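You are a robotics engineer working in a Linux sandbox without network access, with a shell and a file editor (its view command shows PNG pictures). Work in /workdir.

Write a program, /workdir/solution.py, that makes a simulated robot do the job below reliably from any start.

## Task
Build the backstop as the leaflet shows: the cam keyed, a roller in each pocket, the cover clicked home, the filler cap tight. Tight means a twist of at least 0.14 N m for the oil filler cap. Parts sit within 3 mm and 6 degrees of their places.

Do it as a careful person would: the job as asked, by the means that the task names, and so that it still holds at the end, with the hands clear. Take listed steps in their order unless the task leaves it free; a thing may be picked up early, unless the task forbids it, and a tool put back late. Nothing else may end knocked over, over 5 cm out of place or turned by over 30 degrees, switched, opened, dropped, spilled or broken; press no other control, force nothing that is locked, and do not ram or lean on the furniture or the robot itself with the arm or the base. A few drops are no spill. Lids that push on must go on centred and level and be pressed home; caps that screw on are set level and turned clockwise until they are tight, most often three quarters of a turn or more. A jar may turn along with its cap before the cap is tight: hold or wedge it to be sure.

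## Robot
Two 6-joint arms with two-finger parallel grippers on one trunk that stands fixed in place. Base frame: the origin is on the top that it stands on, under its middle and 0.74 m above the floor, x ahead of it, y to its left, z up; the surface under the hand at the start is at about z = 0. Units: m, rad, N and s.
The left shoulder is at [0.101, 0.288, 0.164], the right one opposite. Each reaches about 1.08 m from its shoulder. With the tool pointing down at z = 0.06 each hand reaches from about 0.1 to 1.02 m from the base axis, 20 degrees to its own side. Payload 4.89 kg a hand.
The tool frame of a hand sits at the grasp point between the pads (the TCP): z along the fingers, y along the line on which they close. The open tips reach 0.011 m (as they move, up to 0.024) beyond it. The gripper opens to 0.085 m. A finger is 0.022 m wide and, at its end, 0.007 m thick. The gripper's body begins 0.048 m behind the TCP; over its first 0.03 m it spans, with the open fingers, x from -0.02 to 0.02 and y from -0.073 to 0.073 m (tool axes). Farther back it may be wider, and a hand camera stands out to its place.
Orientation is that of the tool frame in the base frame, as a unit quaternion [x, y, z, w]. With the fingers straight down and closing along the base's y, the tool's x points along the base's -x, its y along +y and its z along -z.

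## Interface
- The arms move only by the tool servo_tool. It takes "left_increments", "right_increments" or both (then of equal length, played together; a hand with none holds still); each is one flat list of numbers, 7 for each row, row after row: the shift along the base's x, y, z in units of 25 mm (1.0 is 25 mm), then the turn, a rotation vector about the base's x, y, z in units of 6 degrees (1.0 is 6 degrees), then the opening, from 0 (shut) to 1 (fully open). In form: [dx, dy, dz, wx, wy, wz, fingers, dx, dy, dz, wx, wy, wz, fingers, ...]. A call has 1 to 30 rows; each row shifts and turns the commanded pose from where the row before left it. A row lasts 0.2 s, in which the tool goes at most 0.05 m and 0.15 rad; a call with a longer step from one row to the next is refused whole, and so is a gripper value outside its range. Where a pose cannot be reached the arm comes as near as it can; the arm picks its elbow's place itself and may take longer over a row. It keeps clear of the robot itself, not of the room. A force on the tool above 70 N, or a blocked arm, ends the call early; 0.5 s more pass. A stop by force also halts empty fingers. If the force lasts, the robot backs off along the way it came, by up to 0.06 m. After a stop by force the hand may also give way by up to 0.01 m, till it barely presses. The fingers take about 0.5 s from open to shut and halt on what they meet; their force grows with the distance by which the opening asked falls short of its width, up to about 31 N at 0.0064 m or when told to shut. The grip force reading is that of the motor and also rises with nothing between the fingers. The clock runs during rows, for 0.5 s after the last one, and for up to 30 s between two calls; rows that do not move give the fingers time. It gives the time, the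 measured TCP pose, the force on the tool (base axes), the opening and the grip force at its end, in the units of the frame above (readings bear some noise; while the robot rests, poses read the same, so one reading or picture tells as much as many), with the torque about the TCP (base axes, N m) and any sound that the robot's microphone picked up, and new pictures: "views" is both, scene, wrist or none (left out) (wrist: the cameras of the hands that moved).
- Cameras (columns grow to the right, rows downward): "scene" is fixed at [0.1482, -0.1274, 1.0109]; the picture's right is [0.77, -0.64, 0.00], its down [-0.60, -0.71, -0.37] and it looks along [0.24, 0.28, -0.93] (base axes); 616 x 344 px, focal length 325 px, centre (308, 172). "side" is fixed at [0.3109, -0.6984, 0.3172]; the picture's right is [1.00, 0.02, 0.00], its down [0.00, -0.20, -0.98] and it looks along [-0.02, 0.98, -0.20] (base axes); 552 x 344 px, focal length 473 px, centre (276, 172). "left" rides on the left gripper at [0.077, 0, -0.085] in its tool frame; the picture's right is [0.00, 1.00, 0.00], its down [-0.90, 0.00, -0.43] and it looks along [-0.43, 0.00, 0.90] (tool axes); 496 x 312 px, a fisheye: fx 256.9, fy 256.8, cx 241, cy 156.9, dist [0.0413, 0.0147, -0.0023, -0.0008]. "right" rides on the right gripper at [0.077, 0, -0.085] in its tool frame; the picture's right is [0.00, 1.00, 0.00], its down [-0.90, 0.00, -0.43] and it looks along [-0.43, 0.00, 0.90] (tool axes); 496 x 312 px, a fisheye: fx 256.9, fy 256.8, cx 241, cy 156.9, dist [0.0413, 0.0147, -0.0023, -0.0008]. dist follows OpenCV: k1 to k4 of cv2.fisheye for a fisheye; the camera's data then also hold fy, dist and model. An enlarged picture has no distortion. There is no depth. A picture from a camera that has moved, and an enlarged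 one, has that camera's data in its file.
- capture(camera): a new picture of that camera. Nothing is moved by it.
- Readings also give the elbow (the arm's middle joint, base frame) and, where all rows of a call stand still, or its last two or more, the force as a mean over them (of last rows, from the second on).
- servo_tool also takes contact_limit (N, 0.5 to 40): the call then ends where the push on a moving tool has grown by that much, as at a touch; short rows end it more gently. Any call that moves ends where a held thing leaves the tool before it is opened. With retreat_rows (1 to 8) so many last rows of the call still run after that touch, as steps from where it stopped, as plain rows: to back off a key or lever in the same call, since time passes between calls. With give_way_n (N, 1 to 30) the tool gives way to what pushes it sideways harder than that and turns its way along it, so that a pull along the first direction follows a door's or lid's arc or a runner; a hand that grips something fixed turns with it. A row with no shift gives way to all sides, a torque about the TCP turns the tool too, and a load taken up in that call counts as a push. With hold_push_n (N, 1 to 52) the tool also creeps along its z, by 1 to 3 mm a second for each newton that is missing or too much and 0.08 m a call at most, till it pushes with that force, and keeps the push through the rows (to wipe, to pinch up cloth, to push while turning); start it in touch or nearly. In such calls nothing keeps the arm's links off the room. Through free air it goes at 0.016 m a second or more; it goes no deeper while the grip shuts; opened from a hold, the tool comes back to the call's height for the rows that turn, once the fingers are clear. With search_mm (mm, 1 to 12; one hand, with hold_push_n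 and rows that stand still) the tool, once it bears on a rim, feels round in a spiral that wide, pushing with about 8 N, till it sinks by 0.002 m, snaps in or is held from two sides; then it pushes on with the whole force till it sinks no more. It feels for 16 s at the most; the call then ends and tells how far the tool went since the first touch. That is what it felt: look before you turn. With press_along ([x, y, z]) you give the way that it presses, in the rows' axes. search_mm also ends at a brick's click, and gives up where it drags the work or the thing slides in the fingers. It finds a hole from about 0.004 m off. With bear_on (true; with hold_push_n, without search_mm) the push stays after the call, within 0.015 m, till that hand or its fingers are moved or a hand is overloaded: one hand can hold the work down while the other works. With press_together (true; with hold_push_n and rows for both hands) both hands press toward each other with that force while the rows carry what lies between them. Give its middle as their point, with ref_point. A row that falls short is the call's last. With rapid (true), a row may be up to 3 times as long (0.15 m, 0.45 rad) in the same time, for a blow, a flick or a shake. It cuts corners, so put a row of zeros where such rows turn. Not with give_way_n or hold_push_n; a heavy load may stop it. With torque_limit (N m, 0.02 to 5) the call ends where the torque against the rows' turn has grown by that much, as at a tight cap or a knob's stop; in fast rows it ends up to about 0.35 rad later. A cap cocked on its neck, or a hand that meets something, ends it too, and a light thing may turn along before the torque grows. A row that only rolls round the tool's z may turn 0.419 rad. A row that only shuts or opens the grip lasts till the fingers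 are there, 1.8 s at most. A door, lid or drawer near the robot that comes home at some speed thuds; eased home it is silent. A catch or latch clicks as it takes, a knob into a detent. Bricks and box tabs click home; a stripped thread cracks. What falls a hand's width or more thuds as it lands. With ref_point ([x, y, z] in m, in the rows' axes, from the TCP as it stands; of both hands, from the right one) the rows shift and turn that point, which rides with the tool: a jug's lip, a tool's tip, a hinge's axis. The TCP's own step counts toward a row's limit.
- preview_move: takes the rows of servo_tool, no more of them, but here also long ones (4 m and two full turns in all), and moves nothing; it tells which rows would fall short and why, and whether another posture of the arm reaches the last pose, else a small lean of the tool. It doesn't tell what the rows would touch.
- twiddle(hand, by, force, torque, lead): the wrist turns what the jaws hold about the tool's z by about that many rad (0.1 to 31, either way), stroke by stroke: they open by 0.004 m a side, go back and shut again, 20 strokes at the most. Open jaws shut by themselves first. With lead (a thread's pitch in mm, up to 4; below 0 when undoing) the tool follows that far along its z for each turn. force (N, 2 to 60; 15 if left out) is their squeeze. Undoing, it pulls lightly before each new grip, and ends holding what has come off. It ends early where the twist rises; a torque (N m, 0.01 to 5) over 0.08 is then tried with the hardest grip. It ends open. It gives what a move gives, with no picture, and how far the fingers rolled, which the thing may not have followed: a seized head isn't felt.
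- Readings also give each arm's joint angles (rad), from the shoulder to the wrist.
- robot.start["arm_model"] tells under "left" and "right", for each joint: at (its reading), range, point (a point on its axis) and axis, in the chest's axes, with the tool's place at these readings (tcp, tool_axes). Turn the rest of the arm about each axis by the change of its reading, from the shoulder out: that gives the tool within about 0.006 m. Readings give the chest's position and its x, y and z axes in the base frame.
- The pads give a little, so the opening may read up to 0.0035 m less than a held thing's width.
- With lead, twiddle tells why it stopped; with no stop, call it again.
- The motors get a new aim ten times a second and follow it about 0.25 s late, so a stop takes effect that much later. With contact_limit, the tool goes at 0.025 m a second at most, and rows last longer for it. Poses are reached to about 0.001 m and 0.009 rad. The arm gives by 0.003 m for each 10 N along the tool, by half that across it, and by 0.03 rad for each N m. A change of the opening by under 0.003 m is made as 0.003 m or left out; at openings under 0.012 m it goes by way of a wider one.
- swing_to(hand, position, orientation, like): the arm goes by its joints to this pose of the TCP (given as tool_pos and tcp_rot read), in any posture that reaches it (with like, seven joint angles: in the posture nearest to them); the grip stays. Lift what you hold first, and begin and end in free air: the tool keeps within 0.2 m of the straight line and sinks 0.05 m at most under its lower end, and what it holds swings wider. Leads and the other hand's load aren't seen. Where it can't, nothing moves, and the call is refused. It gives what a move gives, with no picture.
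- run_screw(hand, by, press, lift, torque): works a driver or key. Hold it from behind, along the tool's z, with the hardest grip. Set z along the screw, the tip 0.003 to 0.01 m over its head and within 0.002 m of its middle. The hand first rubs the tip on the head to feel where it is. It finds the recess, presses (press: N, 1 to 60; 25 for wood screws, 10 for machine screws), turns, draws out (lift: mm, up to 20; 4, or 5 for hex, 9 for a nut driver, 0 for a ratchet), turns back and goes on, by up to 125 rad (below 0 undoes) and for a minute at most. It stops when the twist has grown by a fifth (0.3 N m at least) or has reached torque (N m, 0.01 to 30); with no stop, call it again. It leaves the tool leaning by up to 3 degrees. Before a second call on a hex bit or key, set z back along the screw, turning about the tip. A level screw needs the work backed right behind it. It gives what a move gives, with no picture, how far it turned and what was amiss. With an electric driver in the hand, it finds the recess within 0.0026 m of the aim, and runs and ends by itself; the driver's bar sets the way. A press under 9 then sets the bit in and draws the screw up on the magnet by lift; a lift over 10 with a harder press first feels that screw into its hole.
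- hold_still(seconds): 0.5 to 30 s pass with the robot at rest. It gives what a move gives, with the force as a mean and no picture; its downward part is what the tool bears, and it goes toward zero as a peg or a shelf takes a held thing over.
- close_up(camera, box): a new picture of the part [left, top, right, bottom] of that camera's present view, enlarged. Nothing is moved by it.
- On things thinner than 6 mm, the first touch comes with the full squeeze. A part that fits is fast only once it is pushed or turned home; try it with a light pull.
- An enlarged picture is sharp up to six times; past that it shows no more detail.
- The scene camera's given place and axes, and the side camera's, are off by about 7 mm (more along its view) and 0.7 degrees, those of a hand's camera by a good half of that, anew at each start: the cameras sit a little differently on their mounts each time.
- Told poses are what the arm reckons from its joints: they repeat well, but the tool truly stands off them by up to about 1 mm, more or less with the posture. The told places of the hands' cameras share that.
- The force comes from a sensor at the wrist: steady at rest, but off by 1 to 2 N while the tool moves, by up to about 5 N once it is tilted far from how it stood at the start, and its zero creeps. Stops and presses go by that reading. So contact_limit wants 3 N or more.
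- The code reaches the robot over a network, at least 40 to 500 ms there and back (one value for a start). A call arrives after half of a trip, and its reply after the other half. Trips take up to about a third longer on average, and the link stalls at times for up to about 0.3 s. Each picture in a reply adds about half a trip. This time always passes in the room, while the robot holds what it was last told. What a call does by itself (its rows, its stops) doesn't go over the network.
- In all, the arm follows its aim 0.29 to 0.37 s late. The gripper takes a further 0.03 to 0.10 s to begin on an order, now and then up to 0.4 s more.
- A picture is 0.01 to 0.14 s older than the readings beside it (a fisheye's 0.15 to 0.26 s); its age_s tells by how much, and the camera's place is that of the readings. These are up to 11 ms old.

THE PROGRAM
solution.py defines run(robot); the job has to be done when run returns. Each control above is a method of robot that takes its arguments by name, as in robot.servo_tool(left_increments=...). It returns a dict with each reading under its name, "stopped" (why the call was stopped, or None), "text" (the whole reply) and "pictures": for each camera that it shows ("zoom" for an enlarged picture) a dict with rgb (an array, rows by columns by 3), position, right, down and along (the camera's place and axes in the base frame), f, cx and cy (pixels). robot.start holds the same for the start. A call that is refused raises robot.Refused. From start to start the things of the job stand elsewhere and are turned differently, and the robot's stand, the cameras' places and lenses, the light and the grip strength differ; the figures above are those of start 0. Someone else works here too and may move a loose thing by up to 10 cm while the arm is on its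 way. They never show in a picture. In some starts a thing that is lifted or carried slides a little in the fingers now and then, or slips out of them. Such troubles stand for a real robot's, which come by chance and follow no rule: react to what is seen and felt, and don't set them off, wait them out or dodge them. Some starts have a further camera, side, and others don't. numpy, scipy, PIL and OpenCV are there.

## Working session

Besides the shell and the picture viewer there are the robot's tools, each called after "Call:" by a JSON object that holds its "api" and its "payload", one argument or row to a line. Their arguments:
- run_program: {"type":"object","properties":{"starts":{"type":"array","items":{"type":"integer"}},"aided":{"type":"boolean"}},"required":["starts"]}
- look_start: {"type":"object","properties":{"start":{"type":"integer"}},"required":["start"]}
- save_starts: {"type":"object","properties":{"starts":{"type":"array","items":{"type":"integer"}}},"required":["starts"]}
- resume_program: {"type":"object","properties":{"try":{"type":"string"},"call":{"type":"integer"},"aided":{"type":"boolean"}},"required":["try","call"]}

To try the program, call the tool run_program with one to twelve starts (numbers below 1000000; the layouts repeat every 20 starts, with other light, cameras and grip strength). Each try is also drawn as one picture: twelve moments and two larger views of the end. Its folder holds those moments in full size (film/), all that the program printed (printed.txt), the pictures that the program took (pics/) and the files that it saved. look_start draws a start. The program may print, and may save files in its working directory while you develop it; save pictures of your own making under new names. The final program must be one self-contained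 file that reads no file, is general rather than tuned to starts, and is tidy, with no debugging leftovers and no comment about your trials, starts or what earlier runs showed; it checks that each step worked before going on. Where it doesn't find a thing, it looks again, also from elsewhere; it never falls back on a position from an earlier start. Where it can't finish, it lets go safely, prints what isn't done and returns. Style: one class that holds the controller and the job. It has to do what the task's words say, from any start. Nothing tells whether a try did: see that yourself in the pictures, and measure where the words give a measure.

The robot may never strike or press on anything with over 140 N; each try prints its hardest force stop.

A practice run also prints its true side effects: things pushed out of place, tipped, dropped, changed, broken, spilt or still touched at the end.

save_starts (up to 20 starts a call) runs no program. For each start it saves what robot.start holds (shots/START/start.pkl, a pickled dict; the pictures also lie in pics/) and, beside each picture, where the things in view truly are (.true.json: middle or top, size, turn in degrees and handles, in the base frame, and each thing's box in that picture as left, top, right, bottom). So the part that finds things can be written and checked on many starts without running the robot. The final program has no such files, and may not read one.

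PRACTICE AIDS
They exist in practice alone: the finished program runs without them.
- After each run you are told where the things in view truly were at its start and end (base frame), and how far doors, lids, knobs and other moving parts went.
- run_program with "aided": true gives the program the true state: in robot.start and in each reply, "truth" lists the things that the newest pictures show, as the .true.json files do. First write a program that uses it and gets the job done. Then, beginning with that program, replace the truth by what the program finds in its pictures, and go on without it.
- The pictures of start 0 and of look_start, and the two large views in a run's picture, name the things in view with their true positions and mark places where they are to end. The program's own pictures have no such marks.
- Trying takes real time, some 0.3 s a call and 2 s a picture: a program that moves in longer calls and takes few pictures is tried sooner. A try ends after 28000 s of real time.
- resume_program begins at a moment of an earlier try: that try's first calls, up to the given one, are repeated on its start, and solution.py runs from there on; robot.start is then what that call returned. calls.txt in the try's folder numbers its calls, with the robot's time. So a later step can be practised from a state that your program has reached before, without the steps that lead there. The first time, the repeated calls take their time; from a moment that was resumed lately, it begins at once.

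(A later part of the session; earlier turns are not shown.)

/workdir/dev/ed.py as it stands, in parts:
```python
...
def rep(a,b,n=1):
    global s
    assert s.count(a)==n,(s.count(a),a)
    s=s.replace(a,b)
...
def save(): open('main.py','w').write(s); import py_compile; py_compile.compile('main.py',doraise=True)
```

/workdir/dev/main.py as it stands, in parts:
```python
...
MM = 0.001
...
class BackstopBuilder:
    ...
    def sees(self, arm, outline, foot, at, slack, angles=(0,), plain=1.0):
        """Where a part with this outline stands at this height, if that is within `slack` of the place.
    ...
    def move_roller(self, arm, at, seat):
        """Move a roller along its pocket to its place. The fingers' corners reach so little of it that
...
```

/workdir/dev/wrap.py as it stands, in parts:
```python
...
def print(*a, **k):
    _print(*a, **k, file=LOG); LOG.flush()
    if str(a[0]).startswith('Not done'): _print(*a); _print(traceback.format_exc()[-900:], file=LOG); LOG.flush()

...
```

```bash
cd /workdir/dev && sed -n 860,1400p main.py
```

```text
            place, _, share = self.fit(view, outline, *match[1:])
            if (share > 0.6 or match[0] > plain) and abs(place - at) < slack:
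                return place
        return None

    # ------------------------------------------------------------------ handling the parts

    def upright_grasps(self, arm, found):
        """Poses at which to take a standing part, each with the hold that it gives."""
        hold, yaws = self.PARTS[found.name].hold, self.yaws(arm, found.at)
        if found.name == "key":
            yaws = [yaw for yaw in wrap(found.angle, self.keyway, 90) + 180 * np.arange(-3, 4) if yaws[0] <= yaw <= yaws[-1]]
        if found.name == "cam":
            middle = self.heading(arm, self.housing)
            yaws = [yaw for yaw in yaws if abs(wrap(yaw + self.keyway - found.angle - middle)) < self.YAW_RANGE - 10]
        return {holding(hold, found.at, found.foot, yaw): hold for yaw in yaws}

    def tipped_grasps(self, arm, found):
        """The same for a tipped part: it is taken across its axis, so that a tilt stands it up."""
        part, grasps = self.PARTS[found.name], {}
        for forward, tilt in product((1, -1), range(-40, 61, 5)):
            yaw = wrap(found.angle + 90 - 90 * forward, self.heading(arm, found.at))
            tip = found.tip * (forward if found.name == "cap" else np.sign(tilt))
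            lowest = (24 * MM - 11j * MM * np.sign(tilt)) * turn(tilt)
            offset = 21 * MM * turn(tilt)               # from the part's middle to the TCP: up + i * forward
            offset += max(0.0, lowest.real + MM - part.width / 2 - offset.real)
            if tip and -40 <= tilt - tip <= 60:
                upright = offset / turn(tip)
                pose = Pose(found.at + offset.imag * turn(yaw), part.width / 2 + offset.real, yaw, tilt)
                grasps[pose] = Hold(-upright.imag, part.middle + upright.real, tilt - tip)
        return grasps

    def pick(self, arm, found):
        """Take a part from above and lift it. It is only pinched if it is tipped and hemmed in, if its
        footing isn't plain, or after two misses. Tells whether it is in the hand."""
        part, misses = self.PARTS[found.name], len(self.missed(found.at))
        self.forget(found.name, found.at)
        length, local = part.middle if found.tip else part.width / 2, (self.places() - found.at) / turn(found.angle)
        if found.tip:
            footprint = (abs(local.real) < length + 3 * MM) & (abs(local.imag) < part.width / 2 + 2.5 * MM)
        else:
            footprint = abs(local) < part.radius + 3 * MM
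        self.mat |= footprint & (found.foot == 0)
        if found.foot:
            self.key_block = found.at
        room, opening = self.room(footprint), part.width + part.play
        grasps = {} if found.foot is None else (self.tipped_grasps if found.tip else self.upright_grasps)(arm, found)
        hemmed_in = bool(found.tip) and max(self.clearance(arm, pose, opening, room) for pose in grasps) < 0
        if grasps and hemmed_in == (misses >= 2):
            goal = self.choose(arm, [[pose._replace(z=pose.z + 0.025), pose] for pose in grasps], opening, 0.01, room)[1]
            self.grasp(arm, found, goal, grasps[goal])
        else:
            corners = np.add.outer([-length, length], [-0.5j * part.width, 0.5j * part.width]).ravel()
            self.pinch(arm, found.name, found.at + corners * turn(found.angle))
        if not arm.load and misses < 3:
            self.expect(found.name, found.at, 0.55)
        return arm.load is not None

    def grasp(self, arm, found, goal, hold):
        part = self.PARTS[found.name]
        arm.opening = part.width + part.play
        self.approach(arm, goal._replace(z=goal.z + 0.025))
        if self.lower(arm, goal.z, 6) < goal.z + 1.5 * MM:
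            self.grip(arm, 0.0)
            if abs(self.reading(arm, "opening") - part.width) < 2.5 * MM:
                pose = self.measured(arm)
                hold = Hold(hold.ahead + ((goal.at - pose.at) / turn(pose.yaw)).real, hold.below + pose.z - goal.z, hold.tilt)
                arm.load = Load(found.name, part.width, part.width - 2.5 * MM, part.radius, hold,
                                ready=not found.tip, angle=found.angle - pose.yaw)
            else:
                self.grip(arm, part.width + part.play)
        if not arm.load:
            self.misses.append((found.at, goal.yaw))
        self.shift(arm, rise=0.03, step=0.01)

    def plan_pinch(self, arm, name, points):
        """The pose at which the fingers get deepest on both sides of a stray part, and its width there."""
        at, options = points.mean(), []
        edge = np.r_[np.linspace(-12, 12, 7) + 24.5j, 12 + 1j * np.arange(0, 24, 4), -12 + 1j * np.arange(0, 24, 4)] * MM
        for yaw, tilt in product(self.yaws(arm, at, 15), (0, 35)):
            extent = np.ptp(((points - at) / turn(yaw)).imag)
            width = min(extent, self.PARTS[name].span)
            sweep = np.outer([1, -1], np.linspace(width / 2 - 2 * MM, width / 2 + 14 * MM, 8)).ravel()
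            fingers = orientation(Pose(0, 0, yaw, tilt)).apply([(e.real, y, e.imag) for e in edge for y in sweep])
            places, heights = fingers[:, 0] + 1j * fingers[:, 1], fingers[:, 2]
            deepest = places[heights < heights.min() + 0.1 * MM].mean()
            again = sum(abs(wrap(yaw - other, period=180)) < 25 for other in self.missed(at))
            for aside in np.arange(-8, 9, 2) * MM:
                place = at + aside * turn(yaw) - deepest
                pose = Pose(place, (self.ground(place + places) - heights).max() + 0.5 * MM, yaw, tilt)
                cost = pose.z + heights.min() + 0.3 * extent + (0.4 + tilt / 30) * abs(aside) + (tilt / 7 + 8 * again) * MM
                options.append((cost + 2e-6 * abs(yaw - arm.pose.yaw), pose, width))
        widths, room = {pose: width for _, pose, width in sorted(options, key=lambda option: option[0])}, self.room()
        clear = ([pose._replace(z=pose.z + 0.045), pose] for pose, width in widths.items()
                 if self.clearance(arm, pose, width + 12 * MM, room, fingers=False) > 0)
        pose = self.first_reachable(arm, clear)[1]
        return pose, widths[pose]

    def plan_overturn(self, arm, name, points):
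        """The same for a cam or cover that may lie the wrong way up: the tool is tilted so far that the
        opposite tilt turns it over. The cover is taken by its wall, the cam across its widest."""
        at, spread = points.mean(), elongation(points)
        asides, z, width = ((-12 + 32j, -12 - 32j), 0.038, 0.028) if name == "cover" else ((-3,), 0.031, 0.07)
        poses = [Pose(at + aside * MM * turn(yaw), self.ground(at) + z, yaw, self.OVERTURN[0])
                 for yaw, aside in product(self.yaws(arm, at, 10), asides)
                 if name == "cover" or abs(spread) < 0.12 or (spread / turn(2 * yaw)).real < -0.9 * abs(spread)]
        room = self.room(abs(self.places() - at) < self.PARTS[name].radius + 0.012)
        options = [[pose._replace(z=pose.z + 0.045), pose] for pose in poses
                   if self.clearance(arm, pose, width + 12 * MM, room, fingers=False) > 0]
        return self.choose(arm, options, width + 12 * MM, 0.01, room)[1], width

    def plan_corners(self, arm, at, radius, z):
        """The pose at which the fingers' corners reach down to this radius and height between the cam's
        hub and the rim, one on each side of this place."""
        inward = np.angle(arm.housing - at, deg=True)
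        poses = [Pose(arm.housing - (radius - 7 * MM) * turn(inward), z + 25.5 * MM,
                      wrap(inward + 90 - 90 * side, self.heading(arm, self.housing)), 40 * side) for side in (1, -1)]
        options = [[pose._replace(z=pose.z + 0.045), pose] for pose in poses]
        return self.choose(arm, options, 0.03, 0.01, self.room())[1]

    def pinch(self, arm, name, points):
        """Take hold of a stray part anyhow, only to move it to a free spot. Tells whether it is in the hand.
        A cam or cover that lies flat on the mat and yet can't be made out is to be turned over; a roller
        that lies beside the cam's hub is taken by its ends."""
        flat = name in ("cam", "cover")
        points = self.whole(name, points) if flat else points
        at, misses = points.mean(), len(self.missed(points.mean()))
        outward = at - self.housing
        crosswise = -(elongation(points) * outward.conjugate() / outward).real
        overturn = flat and (misses + self.lies_on_mat(points)) % 2 == 1
        if overturn:
            goal, width = self.plan_overturn(arm, name, points)
        elif name == "roller" and misses != 1 and abs(outward) < 33 * MM and crosswise > 0.35:
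            goal, width = self.plan_corners(arm, at, 23.9 * MM, 42 * MM), 22 * MM
        else:
            goal, width = self.plan_pinch(arm, name, points)
        arm.opening = opening = width + 12 * MM
        self.approach(arm, goal._replace(z=goal.z + 0.045))
        if self.lower(arm, goal.z, 5) > goal.z + 1.5 * MM:
            self.shift(arm, rise=self.finger_reach(width) - self.finger_reach(opening) + self.LEAST_SHIFT + width / 30)
        self.grip(arm, 0.0)
        stuck = self.reading(arm, "opening") < 4 * MM or self.shift(arm, rise=0.04, step=5 * MM, contact_limit=20)
        if stuck or self.reading(arm, "opening") < 4 * MM:
            self.misses.append((at, goal.yaw))
            self.grip(arm, opening)
            self.shift(arm, rise=0.04, step=0.01)
        else:
            hold = Hold((at - goal.at) / turn(goal.yaw), 0.05, self.OVERTURN[1] if overturn else goal.tilt)
            radius = max(self.PARTS[name].radius, 0.018)
            arm.load = Load(name, self.reading(arm, "opening"), 4 * MM, radius, hold, overturned=overturn)
        return arm.load is not None

    @staticmethod
    def shedding(pose):
        """Where to draw back to, so that a part that was turned over slides off the fingers."""
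        return Pose(pose.at + 0.085 * turn(pose.yaw), 0.032, pose.yaw, 20.0)

    def let_go(self, arm, play):
        load, arm.load = arm.load, None
        self.grip(arm, min(load.width + play, self.FULL_OPENING))
        if load.overturned:
            self.move(arm, self.shedding(arm.pose), step=5 * MM, swing=4.0, contact_limit=15)
        self.shift(arm, rise=0.03, step=0.01)

    def put_down(self, arm):
        """Stand the held part on a bare spot of the mat near by, to be taken afresh from there."""
        def clear(pose):
            return self.clearance(arm, pose, load.width, room) > 0.008

        load, room = arm.load, self.room()
        places, space = self.places()[::12, ::12], room[::12, ::12] - load.radius
        spots = (space > 0.03) & (abs(places - arm.base) > 0.28) & (abs(places.imag) < 0.4) & (places.real > 0.12)
        order = np.argsort((abs(places - arm.pose.at) - 2 * np.minimum(space, 0.06))[spots])
        for at in places[spots][order][:60]:
            goals = [holding(load.hold, at, 0, yaw) for yaw in self.yaws(arm, at, 20)]
            options = [[goal._replace(z=goal.z + 0.02), goal] for goal in goals
                       if clear(goal._replace(z=min(goal.z, 0.035)))
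                       and (not load.overturned or clear(self.shedding(goal)))]
            with suppress(self.OutOfReach):
                above, goal = self.choose(arm, options, load.width, 0.025, room)
                self.make_way(arm, at)
                self.travel(arm, above)
                self.lower(arm, goal.z - 0.035, 4)
                self.let_go(arm, 12 * MM)
                self.expect(load.name, at, 2.0)
                return
        raise RuntimeError(f"there is no room to put the {load.name} down")

    def take(self, name):
        """Find a part and pick it up. Gives the arm that holds it."""
        for at, points in islice(self.search(name), 40):
            for arm in self.arms_for(at):
                with suppress(self.OutOfReach):
                    found = self.inspect(arm, name, at)
                    if found and (found.foot is not None or points is not None):
                        self.pick(arm, found)
                    elif points is not None and self.free[self.cells(points)].mean() < 0.7:
                        self.pinch(arm, name, points)
                    if arm.load:
                        return arm
                    break
        raise RuntimeError(f"no {name} was found within reach")

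    def fetch(self, name):
        """Get a part into a hand, upright; one that has fallen is stood up first. Gives the arm."""
        for _ in range(8):
            arm = self.take(name)
            if arm.load.ready:
                return arm
            self.put_down(arm)
        raise RuntimeError(f"the {name} won't stand up")

    def insert(self, arm, at, yaw, start, seat, slack, force):
        """Bring the held part over its place and lower its foot from `start` to `seat`, feeling round
        where it bears more than `slack` too early. Tells whether it got there."""
        above, goal = (holding(arm.load.hold, at, foot, yaw) for foot in (start, seat))
        for aside in (0, *(0.9 * MM * turn(yaw + np.array([0, 180, 90, 270])))):
            self.approach(arm, above._replace(at=above.at + aside))
            if self.lower(arm, goal.z, force) < goal.z + slack:
                return True
            self.move(arm, arm.pose._replace(z=above.z), step=0.01)
        return False

    def press(self, arm, at, yaw, top, force, opening=0.0):
        """Press with the fingertips on something whose top should be at this height. Gives how much
        higher it is."""
        level = top + self.finger_reach(opening)
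        self.travel(arm, Pose(at, level + 0.025, yaw))
        self.grip(arm, opening)
        height = self.lower(arm, level - force / self.STIFFNESS - 2 * MM, force)
        self.shift(arm, rise=0.025, step=0.01)
        return height - level

    # ------------------------------------------------------------------ the job

    def get_bearings(self):
        for arm in self.arms:
            self.move(arm, arm.pose._replace(z=max(arm.pose.z, 0.36)))
        for arm in sorted(self.arms, key=lambda arm: -arm.side * arm.pose.at.imag):
            self.park(arm)
        views = self.survey()
        for arm in self.arms:
            chroma = np.concatenate([view.chroma[::8, ::8].ravel() for view in views if view.arm is arm])
            green = chroma[(chroma.real > 0.04) & (chroma.imag > 0.04)]
            arm.mat = complex(np.median(green.real), np.median(green.imag))
        found = [(share, at) for view in views for share, at, _ in self.matches(view, self.HOUSING, view.at, 0.2, MM, 0.6)
                 if self.mat_around(view, at, 25 * MM, 0.045) < 0.3 < self.mat_around(view, at, 0.095, 0.0)]
        if not found:
            raise RuntimeError("the housing wasn't found")
        self.housing = max(found, key=lambda match: match[0])[1]
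        self.map_bench(views)
        from_above = [view for arm in self.arms[::-1] for view in self.calibrate(arm)[::3]]
        self.housing = np.mean([arm.housing for arm in self.arms])
        self.keyway = self.find_keyway(from_above)
        self.map_bench(views)
        for view in views:
            self.first_views[view.arm.name, view.at] = view
            self.spot(view)

    def map_bench(self, views):
        """Map the bare mat. Where it ends ahead, the leaflet's slope begins."""
        self.mat[:] = False
        for view in views:
            self.update_map(view)
        mat = ndimage.binary_opening(self.mat, np.ones((7, 7))) | (abs(self.places() - self.housing) < 0.07)
        ends = np.where(mat, self.places().real, -1).max(axis=0)
        self.leaflet = ndimage.minimum_filter1d(np.where(ends > 0.35, ends, 0.6), 15)

    def install(self, name, put_in, secure):
        """Fetch a part, put it in and make sure of it. One that won't go in is taken afresh."""
        before, self.misses = self.overview(self.at_work), []
        for _ in range(10):
            with suppress(self.Dropped):
                arm = self.fetch(name)
                with suppress(self.OutOfReach):
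                    put_in(arm)
                if arm.load:
                    self.put_down(arm)
            left_at = self.at_work.pose
            if abs(left_at.at - self.housing) < 0.04 and left_at.z < 0.15 and secure(self.at_work):
                return
            self.clear_housing(name, before)
            if secure(self.at_work):
                return
        raise RuntimeError(f"the {name} didn't go in")

    def clear_housing(self, name, before):
        """Move a part that has fallen onto the housing or its plate to a free spot."""
        arm = before.arm
        for _ in range(8):
            strays = self.strays(name, before, self.overview(arm), 0.1)
            strays = [points for points in strays if not self.lies_on_mat(points)]
            if not strays:
                return
            with suppress(self.Dropped, self.OutOfReach):
                if self.pinch(arm, name, strays[0]):
                    self.put_down(arm)
                    return self.make_way(arm, self.housing)

    def put_cam(self, arm):
        yaw = wrap(self.keyway - arm.load.angle, self.heading(arm, self.housing))
        if self.insert(arm, arm.housing, yaw, 60 * MM, 16 * MM, 8 * MM, 8):
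            self.let_go(arm, 7 * MM)

    def secure_cam(self, arm):
        return self.sees(arm, self.CAM, 18 * MM, arm.housing, 2 * MM, self.keyway + np.arange(-6, 7))

    def key_yaw(self, arm):
        """The yaw nearest to the present one at which the fingers close across the keyway."""
        middle = self.heading(arm, self.housing)
        yaws = [yaw for yaw in wrap(self.keyway + np.array([0, 180]), middle) if abs(yaw - middle) < self.YAW_RANGE]
        return min(yaws, key=lambda yaw: abs(yaw - arm.pose.yaw))

    def put_key(self, arm):
        seat = arm.housing + self.KEY_SEAT * turn(self.keyway)
        if self.insert(arm, seat, self.key_yaw(arm), 60 * MM, 31 * MM, 10 * MM, 5):
            self.let_go(arm, 6 * MM)

    def secure_key(self, arm):
        self.stack = 60 * MM
        beside = arm.housing + (self.KEY_SEAT + 9 * MM) * turn(self.keyway)     # so as to miss the shaft
        return any(abs(self.press(arm, beside, self.key_yaw(arm), 59.7 * MM, force)) < 2 * MM for force in (12, 25))

    def roller_seat(self, arm, pocket):
        return arm.housing + self.ROLLER_SEAT * turn(self.keyway + pocket)

    def put_roller(self, arm):
        self.pockets.sort(key=lambda pocket: abs(self.roller_seat(arm, pocket) - arm.pose.at))
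        seat = self.roller_seat(arm, self.pockets[0])
        inward = np.angle(arm.housing - seat, deg=True)
        for skew in sorted(range(-20, 21, 5), key=abs):
            yaw = wrap(inward + skew, self.heading(arm, self.housing))
            foot = (22.4 + 0.08 * abs(skew)) * MM
            if self.reachable(arm, [holding(arm.load.hold, seat, z, yaw) for z in (0.06, foot)]):
                if self.insert(arm, seat, yaw, 50 * MM, foot, 3 * MM, 5):
                    self.let_go(arm, 4 * MM)
                    self.tamp_roller(arm)
                return

    def tamp_roller(self, arm):
        """Press on the roller's top with the corner of the shut fingers, for it may hang in its pocket."""
        level = 70 * MM
        self.grip(arm, 0.0)
        for force in (6, 20):
            height = self.lower(arm, level - force / self.STIFFNESS, force)
            self.move(arm, arm.pose._replace(z=level + 0.02), step=0.01)
            self.tamped = height
            if height < level + 1.5 * MM:
                break

    def move_roller(self, arm, at, seat):
        """Move a roller along its pocket to its place. The fingers' corners reach so little of it that
        they would ride over it with a hard squeeze."""
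        start = self.plan_corners(arm, at, 28.2 * MM, 39.5 * MM)
        angle = np.angle((seat - arm.housing) / (at - arm.housing), deg=True)
        end = start._replace(at=arm.housing + (start.at - arm.housing) * turn(angle), yaw=start.yaw + angle)
        arm.opening = 16 * MM
        self.approach(arm, start._replace(z=start.z + 0.01))
        height = self.lower(arm, start.z, 4)
        self.grip(arm, 10.8 * MM)
        self.move(arm, *[pose._replace(z=height + 2.2 * MM) for pose in (start, start, end, end)], step=2 * MM)
        self.move(arm, end._replace(z=height + 0.5 * MM))
        self.grip(arm, 16 * MM)
        self.shift(arm, rise=0.03, step=0.01)

    def secure_roller(self, arm):
        for pocket in self.pockets:
            seat = self.roller_seat(arm, pocket)
            for _ in range(7):
                at = self.sees(arm, self.ROLLER_TOP, 18.5 * MM, seat, 10.5 * MM, plain=0.5)
                if at is None or abs(at - seat) < 2 * MM:
                    break
                with suppress(self.OutOfReach):
                    self.move_roller(arm, at, seat)
            if at is not None:
                self.pockets.remove(pocket)
                return True
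        return False

    def free_yaw(self, arm):
        return np.clip(arm.pose.yaw, *self.yaws(arm, self.housing)[[0, -1]])

    def put_cover(self, arm):
        if self.insert(arm, arm.housing, self.free_yaw(arm), 63 * MM, 45.3 * MM, 4 * MM, 10):
            self.let_go(arm, 10 * MM)

    def secure_cover(self, arm):
        self.stack = 73 * MM
        return self.sees(arm, self.COVER, 45.5 * MM, arm.housing, 3 * MM) and self.click_home(arm, 0.0)

    def click_home(self, arm, opening):
        """Press on the cover's hub till its catch is heard."""
        for force in (38, 40, 40):
            if not self.latched:
                self.press(arm, arm.housing, self.free_yaw(arm), 71.3 * MM, force, opening)
        return self.latched

    def twist(self, arm):
        """The torque against a clockwise turn, at rest."""
        self.call(self.robot.hold_still, seconds=0.5)
        return self.reading(arm, "torque")[2]

    def screw(self, arm):
        """Give the cap three quarters of a turn under a light push. Tells whether it was braked."""
        self.shift(arm, rise=-7 / self.STIFFNESS)
        return self.shift(arm, yaw=-270, swing=9.1, torque_limit=0.07)

    def put_cap(self, arm):
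        if self.insert(arm, arm.housing, self.heading(arm, self.housing) + 135, 77 * MM, 65 * MM, 5.5 * MM, 4):
            self.screw(arm)
            self.let_go(arm, 10 * MM)

    def tighten(self, arm, zero):
        """Turn on in short steps till the cap is hard on its seat. Gives the twist that it took."""
        self.shift(arm, rise=-6 / self.STIFFNESS)
        twists = [0.0, 0.0]
        while len(twists) < 14 and np.median(twists[-3:]) < 1.7 * self.TIGHT:
            self.shift(arm, yaw=-4.0, swing=1.5)
            twists.append(self.reading(arm, "torque")[2] - zero)
        return np.median(twists[-3:])

    def secure_cap(self, arm):
        """Screw the cap in, stroke by stroke, and tighten it once it is braked."""
        self.stack = 93 * MM
        view = self.look_down(arm, arm.housing, 0.04)
        if np.mean(self.sample(view, view.chroma.real, arm.housing + 12 * MM * turn(np.arange(36) * 10), 0.09) < -0.3) < 0.8:
            return False
        width, start = self.PARTS["cap"].width, Pose(arm.housing, 102 * MM, self.heading(arm, self.housing) + 135)
        self.travel(arm, start._replace(z=0.125))
        braked = tight = False
        for _ in range(12):
            arm.opening = width + 10 * MM
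            self.move(arm, *[start._replace(z=start.z + 6 * MM)] * 2, swing=22)
            for rise in (3 * MM, 0):
                self.trim(arm, 0.7)
                self.move(arm, *[start._replace(z=start.z + rise)] * 2)
            zero = np.mean([self.twist(arm) for _ in range(3)])
            self.grip(arm, width + 2 * MM)
            self.grip(arm, 0.0)
            if braked:
                braked, tight = False, self.tighten(arm, zero) > 1.3 * self.TIGHT
            else:
                braked = self.screw(arm) or self.twist(arm) - zero > 0.11
            self.grip(arm, width + 10 * MM)
            self.move(arm, arm.pose._replace(z=start.z + 6 * MM))
            if tight:
                break
        if not self.click_home(arm, width + 10 * MM):
            raise RuntimeError("the cover has come off its catch")
        if not tight or self.press(arm, arm.housing, self.free_yaw(arm), 86.8 * MM, 6) > 2 * MM:
            raise RuntimeError("the cap won't screw home")
        return True

    def withdraw(self):
        """Put down whatever is held and take the hands clear."""
        for arm in sorted(self.arms, key=lambda arm: arm is not self.at_work):
            with suppress(RuntimeError, self.robot.Refused):
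                if arm.load:
                    self.put_down(arm)
            with suppress(RuntimeError, self.robot.Refused):
                if not arm.load:
                    self.grip(arm, max(arm.opening, 0.04))
                self.park(arm, arm.stowed)

    def run(self):
        steps = [("cam", self.put_cam, self.secure_cam), ("key", self.put_key, self.secure_key),
                 *[("roller", self.put_roller, self.secure_roller)] * len(self.POCKETS),
                 ("cover", self.put_cover, self.secure_cover), ("cap", self.put_cap, self.secure_cap)]
        try:
            self.get_bearings()
            while steps:
                self.install(*steps[0])
                del steps[0]
        except Exception as error:
            print(f"Not done: {', '.join(step[0] for step in steps)} ({error}).")
        self.withdraw()


def run(robot):
    BackstopBuilder(robot).run()
```

```bash
cd /workdir/dev && cp main.py main_v7.py && cat > e64.py <<'EOF'
exec(open('ed.py').read())
rep("            self.tamped = height\n", "")
rep('''            for _ in range(7):
                at = self.sees(arm, self.ROLLER_TOP, 18.5 * MM, seat, 10.5 * MM, plain=0.5)
                if at is None or abs(at - seat) < 2 * MM:
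                    break
                with suppress(self.OutOfReach):
                    self.move_roller(arm, at, seat)
            if at is not None:
                self.pockets.remove(pocket)
''', '''            for moves_left in range(7, -1, -1):
                at = self.sees(arm, self.ROLLER_TOP, 18.5 * MM, seat, 10.5 * MM, plain=0.5)
                if at is None or abs(at - seat) < 2 * MM or not moves_left:
                    break
                with suppress(self.OutOfReach):
                    self.move_roller(arm, at, seat)
            if at is not None:
                if abs(at - seat) > 3 * MM:
                    print(f"Not done: a roller stands {abs(at - seat) / MM:.0f} mm off its place in its pocket.")
                self.pockets.remove(pocket)
''')
save()
EOF
python e64.py; cat ed.py; cat mk.sh; cat lg.sh; cat chk.py; cat wrap.py | head -150; python mock.py 2>&1 | tail -5
```

```text
s=open('main.py').read()
def rep(a,b,n=1):
    global s
    assert s.count(a)==n,(s.count(a),a)
    s=s.replace(a,b)
def between(a,b,new):
    global s
    i=s.index(a); j=s.index(b,i); s=s[:i]+new+s[j:]
def save(): open('main.py','w').write(s); import py_compile; py_compile.compile('main.py',doraise=True)
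#!/bin/bash
# mk.sh ['extra python']
cd /workdir; cat dev/main.py dev/wrap.py > solution.py; echo "$1" >> solution.py; python -m py_compile solution.py && echo built
#!/bin/bash
# lg.sh run start... : the log without routine lines
r=$1; shift; for s in "$@"; do echo "== $s"; grep -v "^ \+~\|^  File\|^    [a-z]\|^ine \|^RuntimeE\|preview\|checkpoint\|calib\|keyway\|screw\|left the tool\|heard\|torque grew\|insert True\|sees \|inspect.*-> (\|INJECT\| press " /workdir/runs/${r}_start$s/log.txt | awk '/truth/{ if (seen[$0]++) next } {print}' | sed -e 's/^\[\([0-9]*\)\] t=[0-9]* /\1 /' -e 's/from housing //' -e 's/clutch //' -e 's/ yaw [-0-9.]*//' -e 's/\([0-9]\)\.[0-9]\([,)]\)/\1\2/g' -e 's/inspect \(left\|right\) [a-z]* \(.*\) -> None/no\2/' -e 's/pick [a-z]* True tilt \([-0-9]*\).*/got t\1/' -e 's/put_down \([^ ]*\).*tilt \([-0-9]*\).*/down\1t\2/' -e 's/ *truth [a-z ]*/=/' -e 's/DROPPED.*/DROP/' | cut -c1-100 | tr '\n' '|' | sed 's/|[0-9]* install/\ninstall/g' | cut -c1-${W:-900}; echo; done
"""chk.py RUN: the last truth seen in each aided try"""
import sys,pickle,glob,numpy as np
for r in sorted(glob.glob(f'/workdir/runs/{sys.argv[1]}_*')):
    V=pickle.load(open(r+'/data.pkl','rb'))['views']; V=[v for v in V if v['truth'] and v['housing'] is not None and any('cam' in t['name'] for t in v['truth'])]; T=V[-1]['truth']
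    cam=[t for t in T if 'cam' in t['name']][0]; h=complex(*cam['centre'][:2]); h=complex(round(h.real*100)/100,round(h.imag*200)/200); out=[]
    for t in T:
        d=complex(*t['centre'][:2])-h; z=round(t['centre'][2]*1000); tilt=min(t['tilt'],180-t['tilt'])
        if abs(d)>0.04: continue
        if 'roller' in t['name']:
            off=min(abs(d-0.0286*np.exp(1j*np.radians(a))) for a in range(0,360,72))*1000
            out.append('r' if off<2 and z==31 and tilt<3 else f'ROLLER(off {off:.1f} z {z} tilt {tilt})')
        else: out.append(f"{t['name'].split()[-1]}:{z}/{tilt}")
    log=open(r+'/log.txt').read()
    print(r[-3:],' '.join(out),'drops',log.count('DROPPED'),'tight',[l.split()[3] for l in log.split('\n') if ' tighten ' in l],'calls',log.strip().split('\n')[-1].split()[0],'NOT DONE' if 'Not done' in log else '')


import pickle, time, traceback, zlib, base64
RESUME = None
INJECT = {}
WHERE = (0.0, 1.0)
def SCRIPT(b): b.run()
np.set_printoptions(precision=2, suppress=True, linewidth=200)
_print = print
LOG = open('log.txt', 'w'); TRACE = open('trace.txt', 'w')
def print(*a, **k):
    _print(*a, **k, file=LOG); LOG.flush()
    if str(a[0]).startswith('Not done'): _print(*a); _print(traceback.format_exc()[-900:], file=LOG); LOG.flush()

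class Spy:
    def __init__(s, robot):
        s.r = robot; s.start = robot.start; s.Refused = robot.Refused; s.n = 0; s.truth = None; s.last = 'left'; s.drop = None; s.rng = np.random.default_rng(int(robot.start['pictures']['left']['rgb'].sum()))
    def __getattr__(s, name):
        f = getattr(s.r, name)
        def call(**k):
            s.n += 1
            if name == 'servo_tool' and s.drop:
                arm, goal, left = s.drop; key = arm.name + '_increments'
                if key in k and arm.load:
                    rows = np.array(k[key]).reshape(-1, 7); p = np.array(s.b.state[arm.name + '_tool_pos']) + np.cumsum(rows[:, :3], 0) * 0.025
                    near = np.nonzero(abs(p[:, 0] + 1j * p[:, 1] - goal) <= left)[0]
                    if len(near):
                        i = max(0, near[0] - 1); rows = np.vstack([rows, np.zeros((5, 7))])[:min(30, i + 7)]
                        rows[i:i + 4, 6] = (arm.load.width + 0.006) / 0.085; k[key] = [float(x) for x in rows.ravel()]; s.drop = None
                        print(f'   [{s.n}] INJECT {arm.load.name} at', c(complex(*p[near[0], :2]) - s.b.housing), 'from housing, z', round(p[near[0], 2] * 1000))
                        o = f(**k); o = s.r.servo_tool(**{key: [0.0] * 28}); s.n += 1; o['stopped'] = 'injected'; return o
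            o = f(**k)
            if name not in ('preview_move', 'close_up', 'capture'):
                for h in ('left', 'right'):
                    if h + '_increments' in k or (name != 'servo_tool' and h == s.last):
                        s.last = h; a = [x for x in s.b.arms if x.name == h][0]
                        rot = (Rotation.from_quat(o[h + '_tcp_rot']) * a.aim[1].inv()).as_rotvec(degrees=True)
                        _print(s.n, f"{o['clock']:.1f}", name[:5], h[0], len(k.get(h + '_increments', [])) // 7, {x: y for x, y in k.items() if 'incr' not in x}, 'aim', a.aim[0] * 1000, round(a.pose.yaw, 1), round(a.pose.tilt, 1),
                               'err', (np.array(o[h + '_tool_pos']) - a.aim[0]) * 1000, rot, 'F', o[h + '_ft_force'], 'T', o[h + '_torque'], 'o', o[h + '_opening'], 'STOP' if o['stopped'] else '', file=TRACE); TRACE.flush()
            if o.get('truth'): s.truth = o['truth']
            if o.get('stopped') and 'as much as was asked' not in o['stopped']: print(f"   [{s.n}] {o.get('clock')} STOP {name}: {str(o['stopped'])[:90]}")
            for line in o['text'].split('\n'):
                if 'heard' in line: print(f"   [{s.n}] {line[:150]}")
            if name == 'preview_move' and 'fall short' in o['text']: print(f"   [{s.n}] preview: {o['text'][:160]!r}")
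            return o
        return call

def c(z): return f"({z.real*1000:.1f},{z.imag*1000:.1f})"

class Debug(BackstopBuilder):
    views = []; tag = ''; fresh = False
    def say(s, *a): print(f"[{s.robot.n}] t={s.state['clock']:.0f}", *a)
    def make_view(s, arm, shot, tool, at):
        v = BackstopBuilder.make_view(arm, shot, tool, at)
        s.views.append(dict(shot, hand=arm.name, tool_pos=tool, at=at, mount=arm.mount.copy(), floor=arm.floor, mat=arm.mat, tag=s.tag, n=s.robot.n,
                            housing=arm.housing, hold=arm.load and tuple(arm.load.hold), pose=tuple(s.measured(arm)), keyway=s.keyway, truth=s.robot.truth, opening=float(s.reading(arm, 'opening'))))
        return v
    def calibrate(s, arm):
        s.tag = 'housing'; m = arm.mount.copy(); v = super().calibrate(arm)
        s.say('calib', arm.name, (arm.mount - m) * 1000, c(arm.housing), round(arm.floor * 1000, 2)); return v
    def wide_look(s, *a):
        s.tag = 'survey'; return super().wide_look(*a)
    def get_bearings(s):
        super().get_bearings(); s.say('keyway', round(s.keyway, 2), [(x.name, c(x.at), round(float(x.share), 2)) for x in s.sightings if x.share > .5])
    def inspect(s, arm, name, at):
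        s.tag = name; f = super().inspect(arm, name, at); s.tag = name + '_after'
        s.say('inspect', arm.name, name, c(at), '->', f and (c(f.at), round(float(f.angle), 1), f.tip, f.foot)); return f
    def pick(s, arm, found):
        r = super().pick(arm, found); s.say('pick', found.name, r, 'yaw', round(arm.pose.yaw), 'tilt', round(arm.pose.tilt), 'open', s.reading(arm, 'opening')); return r
    def pinch(s, arm, name, points):
        r = super().pinch(arm, name, points); s.say('pinch', name, r, 'at', c(points.mean() - s.housing), 'n', len(points), 'yaw', round(arm.pose.yaw), 'tilt', round(arm.pose.tilt), 'z', round(arm.pose.z * 1000 - 40), 'open', s.reading(arm, 'opening'))
        if not r: s.where(name)
        return r
    def overview(s, arm):
        old, s.tag = s.tag, 'overview'; v = super().overview(arm); s.tag = old; return v
    def put_down(s, arm):
        h = arm.load.hold; super().put_down(arm); s.say('put_down', c(s.sightings[-1].at), 'tcp z', round(arm.pose.z * 1000 - 30), 'yaw', round(arm.pose.yaw), 'tilt', round(arm.pose.tilt), 'foot', round((arm.pose.z - 0.03 - h.below) * 1000, 1))
    def press(s, arm, *a):
        r = super().press(arm, *a); s.say('press', round(a[2] * 1000, 1), a[3], 'proud', round(r * 1000, 1)); return r
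    def fit(s, *a):
        s.last_fit = r = super().fit(*a); return r
    def sees(s, arm, outline, foot, at, *a, **k):
        s.last_fit = None; r = super().sees(arm, outline, foot, at, *a, **k); f = s.last_fit
        s.say("sees", r is not None, f and (c(f[0] - at), round(float(f[1]), 1), round(float(f[2]), 2))); return r
    def tighten(s, arm, zero):
        y = arm.pose.yaw; r = super().tighten(arm, zero); s.say('tighten', round(r, 3), round(y - arm.pose.yaw), s.reading(arm, 'torque')[2], s.reading(arm, 'ft_force')); return r
    def screw(s, arm):
        p = s.measured(arm); r = super().screw(arm); q = s.measured(arm); s.say('screw', r, round(p.z * 1000, 1), round((p.z - q.z) * 1000, 1), round(p.yaw - arm.pose.yaw), s.reading(arm, 'torque')[2]); return r
    def move(s, arm, *a, **k):
        name = arm.load and arm.load.name
        try: return super().move(arm, *a, **k)
        except s.Dropped: s.say('DROPPED at', c(s.measured(arm).at), round(s.measured(arm).z * 1000)); s.where(name); raise
    def where(s, name):
        s.robot.hold_still(seconds=2.0); T = {}
        for cam in ('scene', s.at_work.name):
            for t in s.robot.capture(camera=cam).get('truth') or []: T[t['name'], tuple(t['centre'])] = t
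        for t in T.values():
            if name + ' ' in t['name'] + ' ' and (name != 'roller' or t['tilt'] > 3 or abs(complex(*t['centre'][:2]) - s.housing) < 0.09 and abs(t['centre'][2] - 0.031) > 0.002):
                d = complex(*t['centre'][:2]) - s.housing
                print('      truth', t['name'], 'from housing', c(d), 'r', round(abs(d) * 1000), 'z', t['centre'][2], 'tilt', t['tilt'], 'yaw', t['yaw'])
    def insert(s, arm, *a, **k):
        spy = s.robot
        if s.fresh and spy.rng.random() < INJECT.get(arm.load.name, 0):
            way = abs(arm.pose.at - a[0]); spy.drop = arm, a[0] - arm.load.hold.ahead * turn(a[1]), (0.002 + way * spy.rng.uniform(*WHERE) if WHERE[1] > 0.5 else spy.rng.uniform(*WHERE))
        s.fresh = False
        r = super().insert(arm, *a, **k); s.say('insert', r, 'foot', round((s.measured(arm).z - arm.load.hold.below) * 1000, 1), 'open', s.reading(arm, 'opening'), 'F', s.reading(arm, 'ft_force')); return r
    def install(s, name, *a):
        s.fresh = True
        s.say('install', name); return super().install(name, *a)
    def checkpoint(s):
        d = {k: v for k, v in s.__dict__.items() if k not in ('robot', 'state', 'at_work', 'first_views')}
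        d['arms'] = [SimpleNamespace(**dict(vars(a), pose=tuple(a.pose), lens=dict(a.lens, rgb=np.zeros_like(a.lens['rgb'])))) for a in s.arms]
        try: pickle.dump(d, open(f'state_{s.robot.n}.pkl', 'wb'))
        except Exception as e: print('no checkpoint', e)
    def snap(s, arm, tag):
        old, s.tag = s.tag, tag; p = s.measured(arm)
        s.picture(arm, p.at + arm.load.hold.ahead * turn(p.yaw), p.z - arm.load.hold.below + 0.02, 0.045); s.tag = old

def run(robot):
    spy = Spy(robot)
    if RESUME:
        b = Debug.__new__(Debug); b.robot = spy; b.state = robot.start; b.__dict__.update(pickle.loads(zlib.decompress(base64.b64decode(RESUME)))); spy.n = RESUME_N
        for a in b.arms: a.pose = Pose(*a.pose)
        b.at_work = b.arms[0]; b.latched = getattr(b, 'latched', False); b.first_views = {}
    else:
        b = Debug(spy)
    spy.b = b
    try:
        SCRIPT(b)
    except Exception:
        print(traceback.format_exc()); _print(traceback.format_exc()[-90:])
    finally:
        b.say('end'); pickle.dump(dict(views=b.views), open('data.pkl', 'wb'))
cam False (0.38-0.292j) 0.1
cover True (0.404-0.34j) 0.1
cover False (0.404-0.34j) 0.1
roller False (0.38-0.292j) 0.1
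roller False (0.38-0.292j) 0.1
```

```bash
cd /workdir/dev && ./mk.sh
```

```text
built
```

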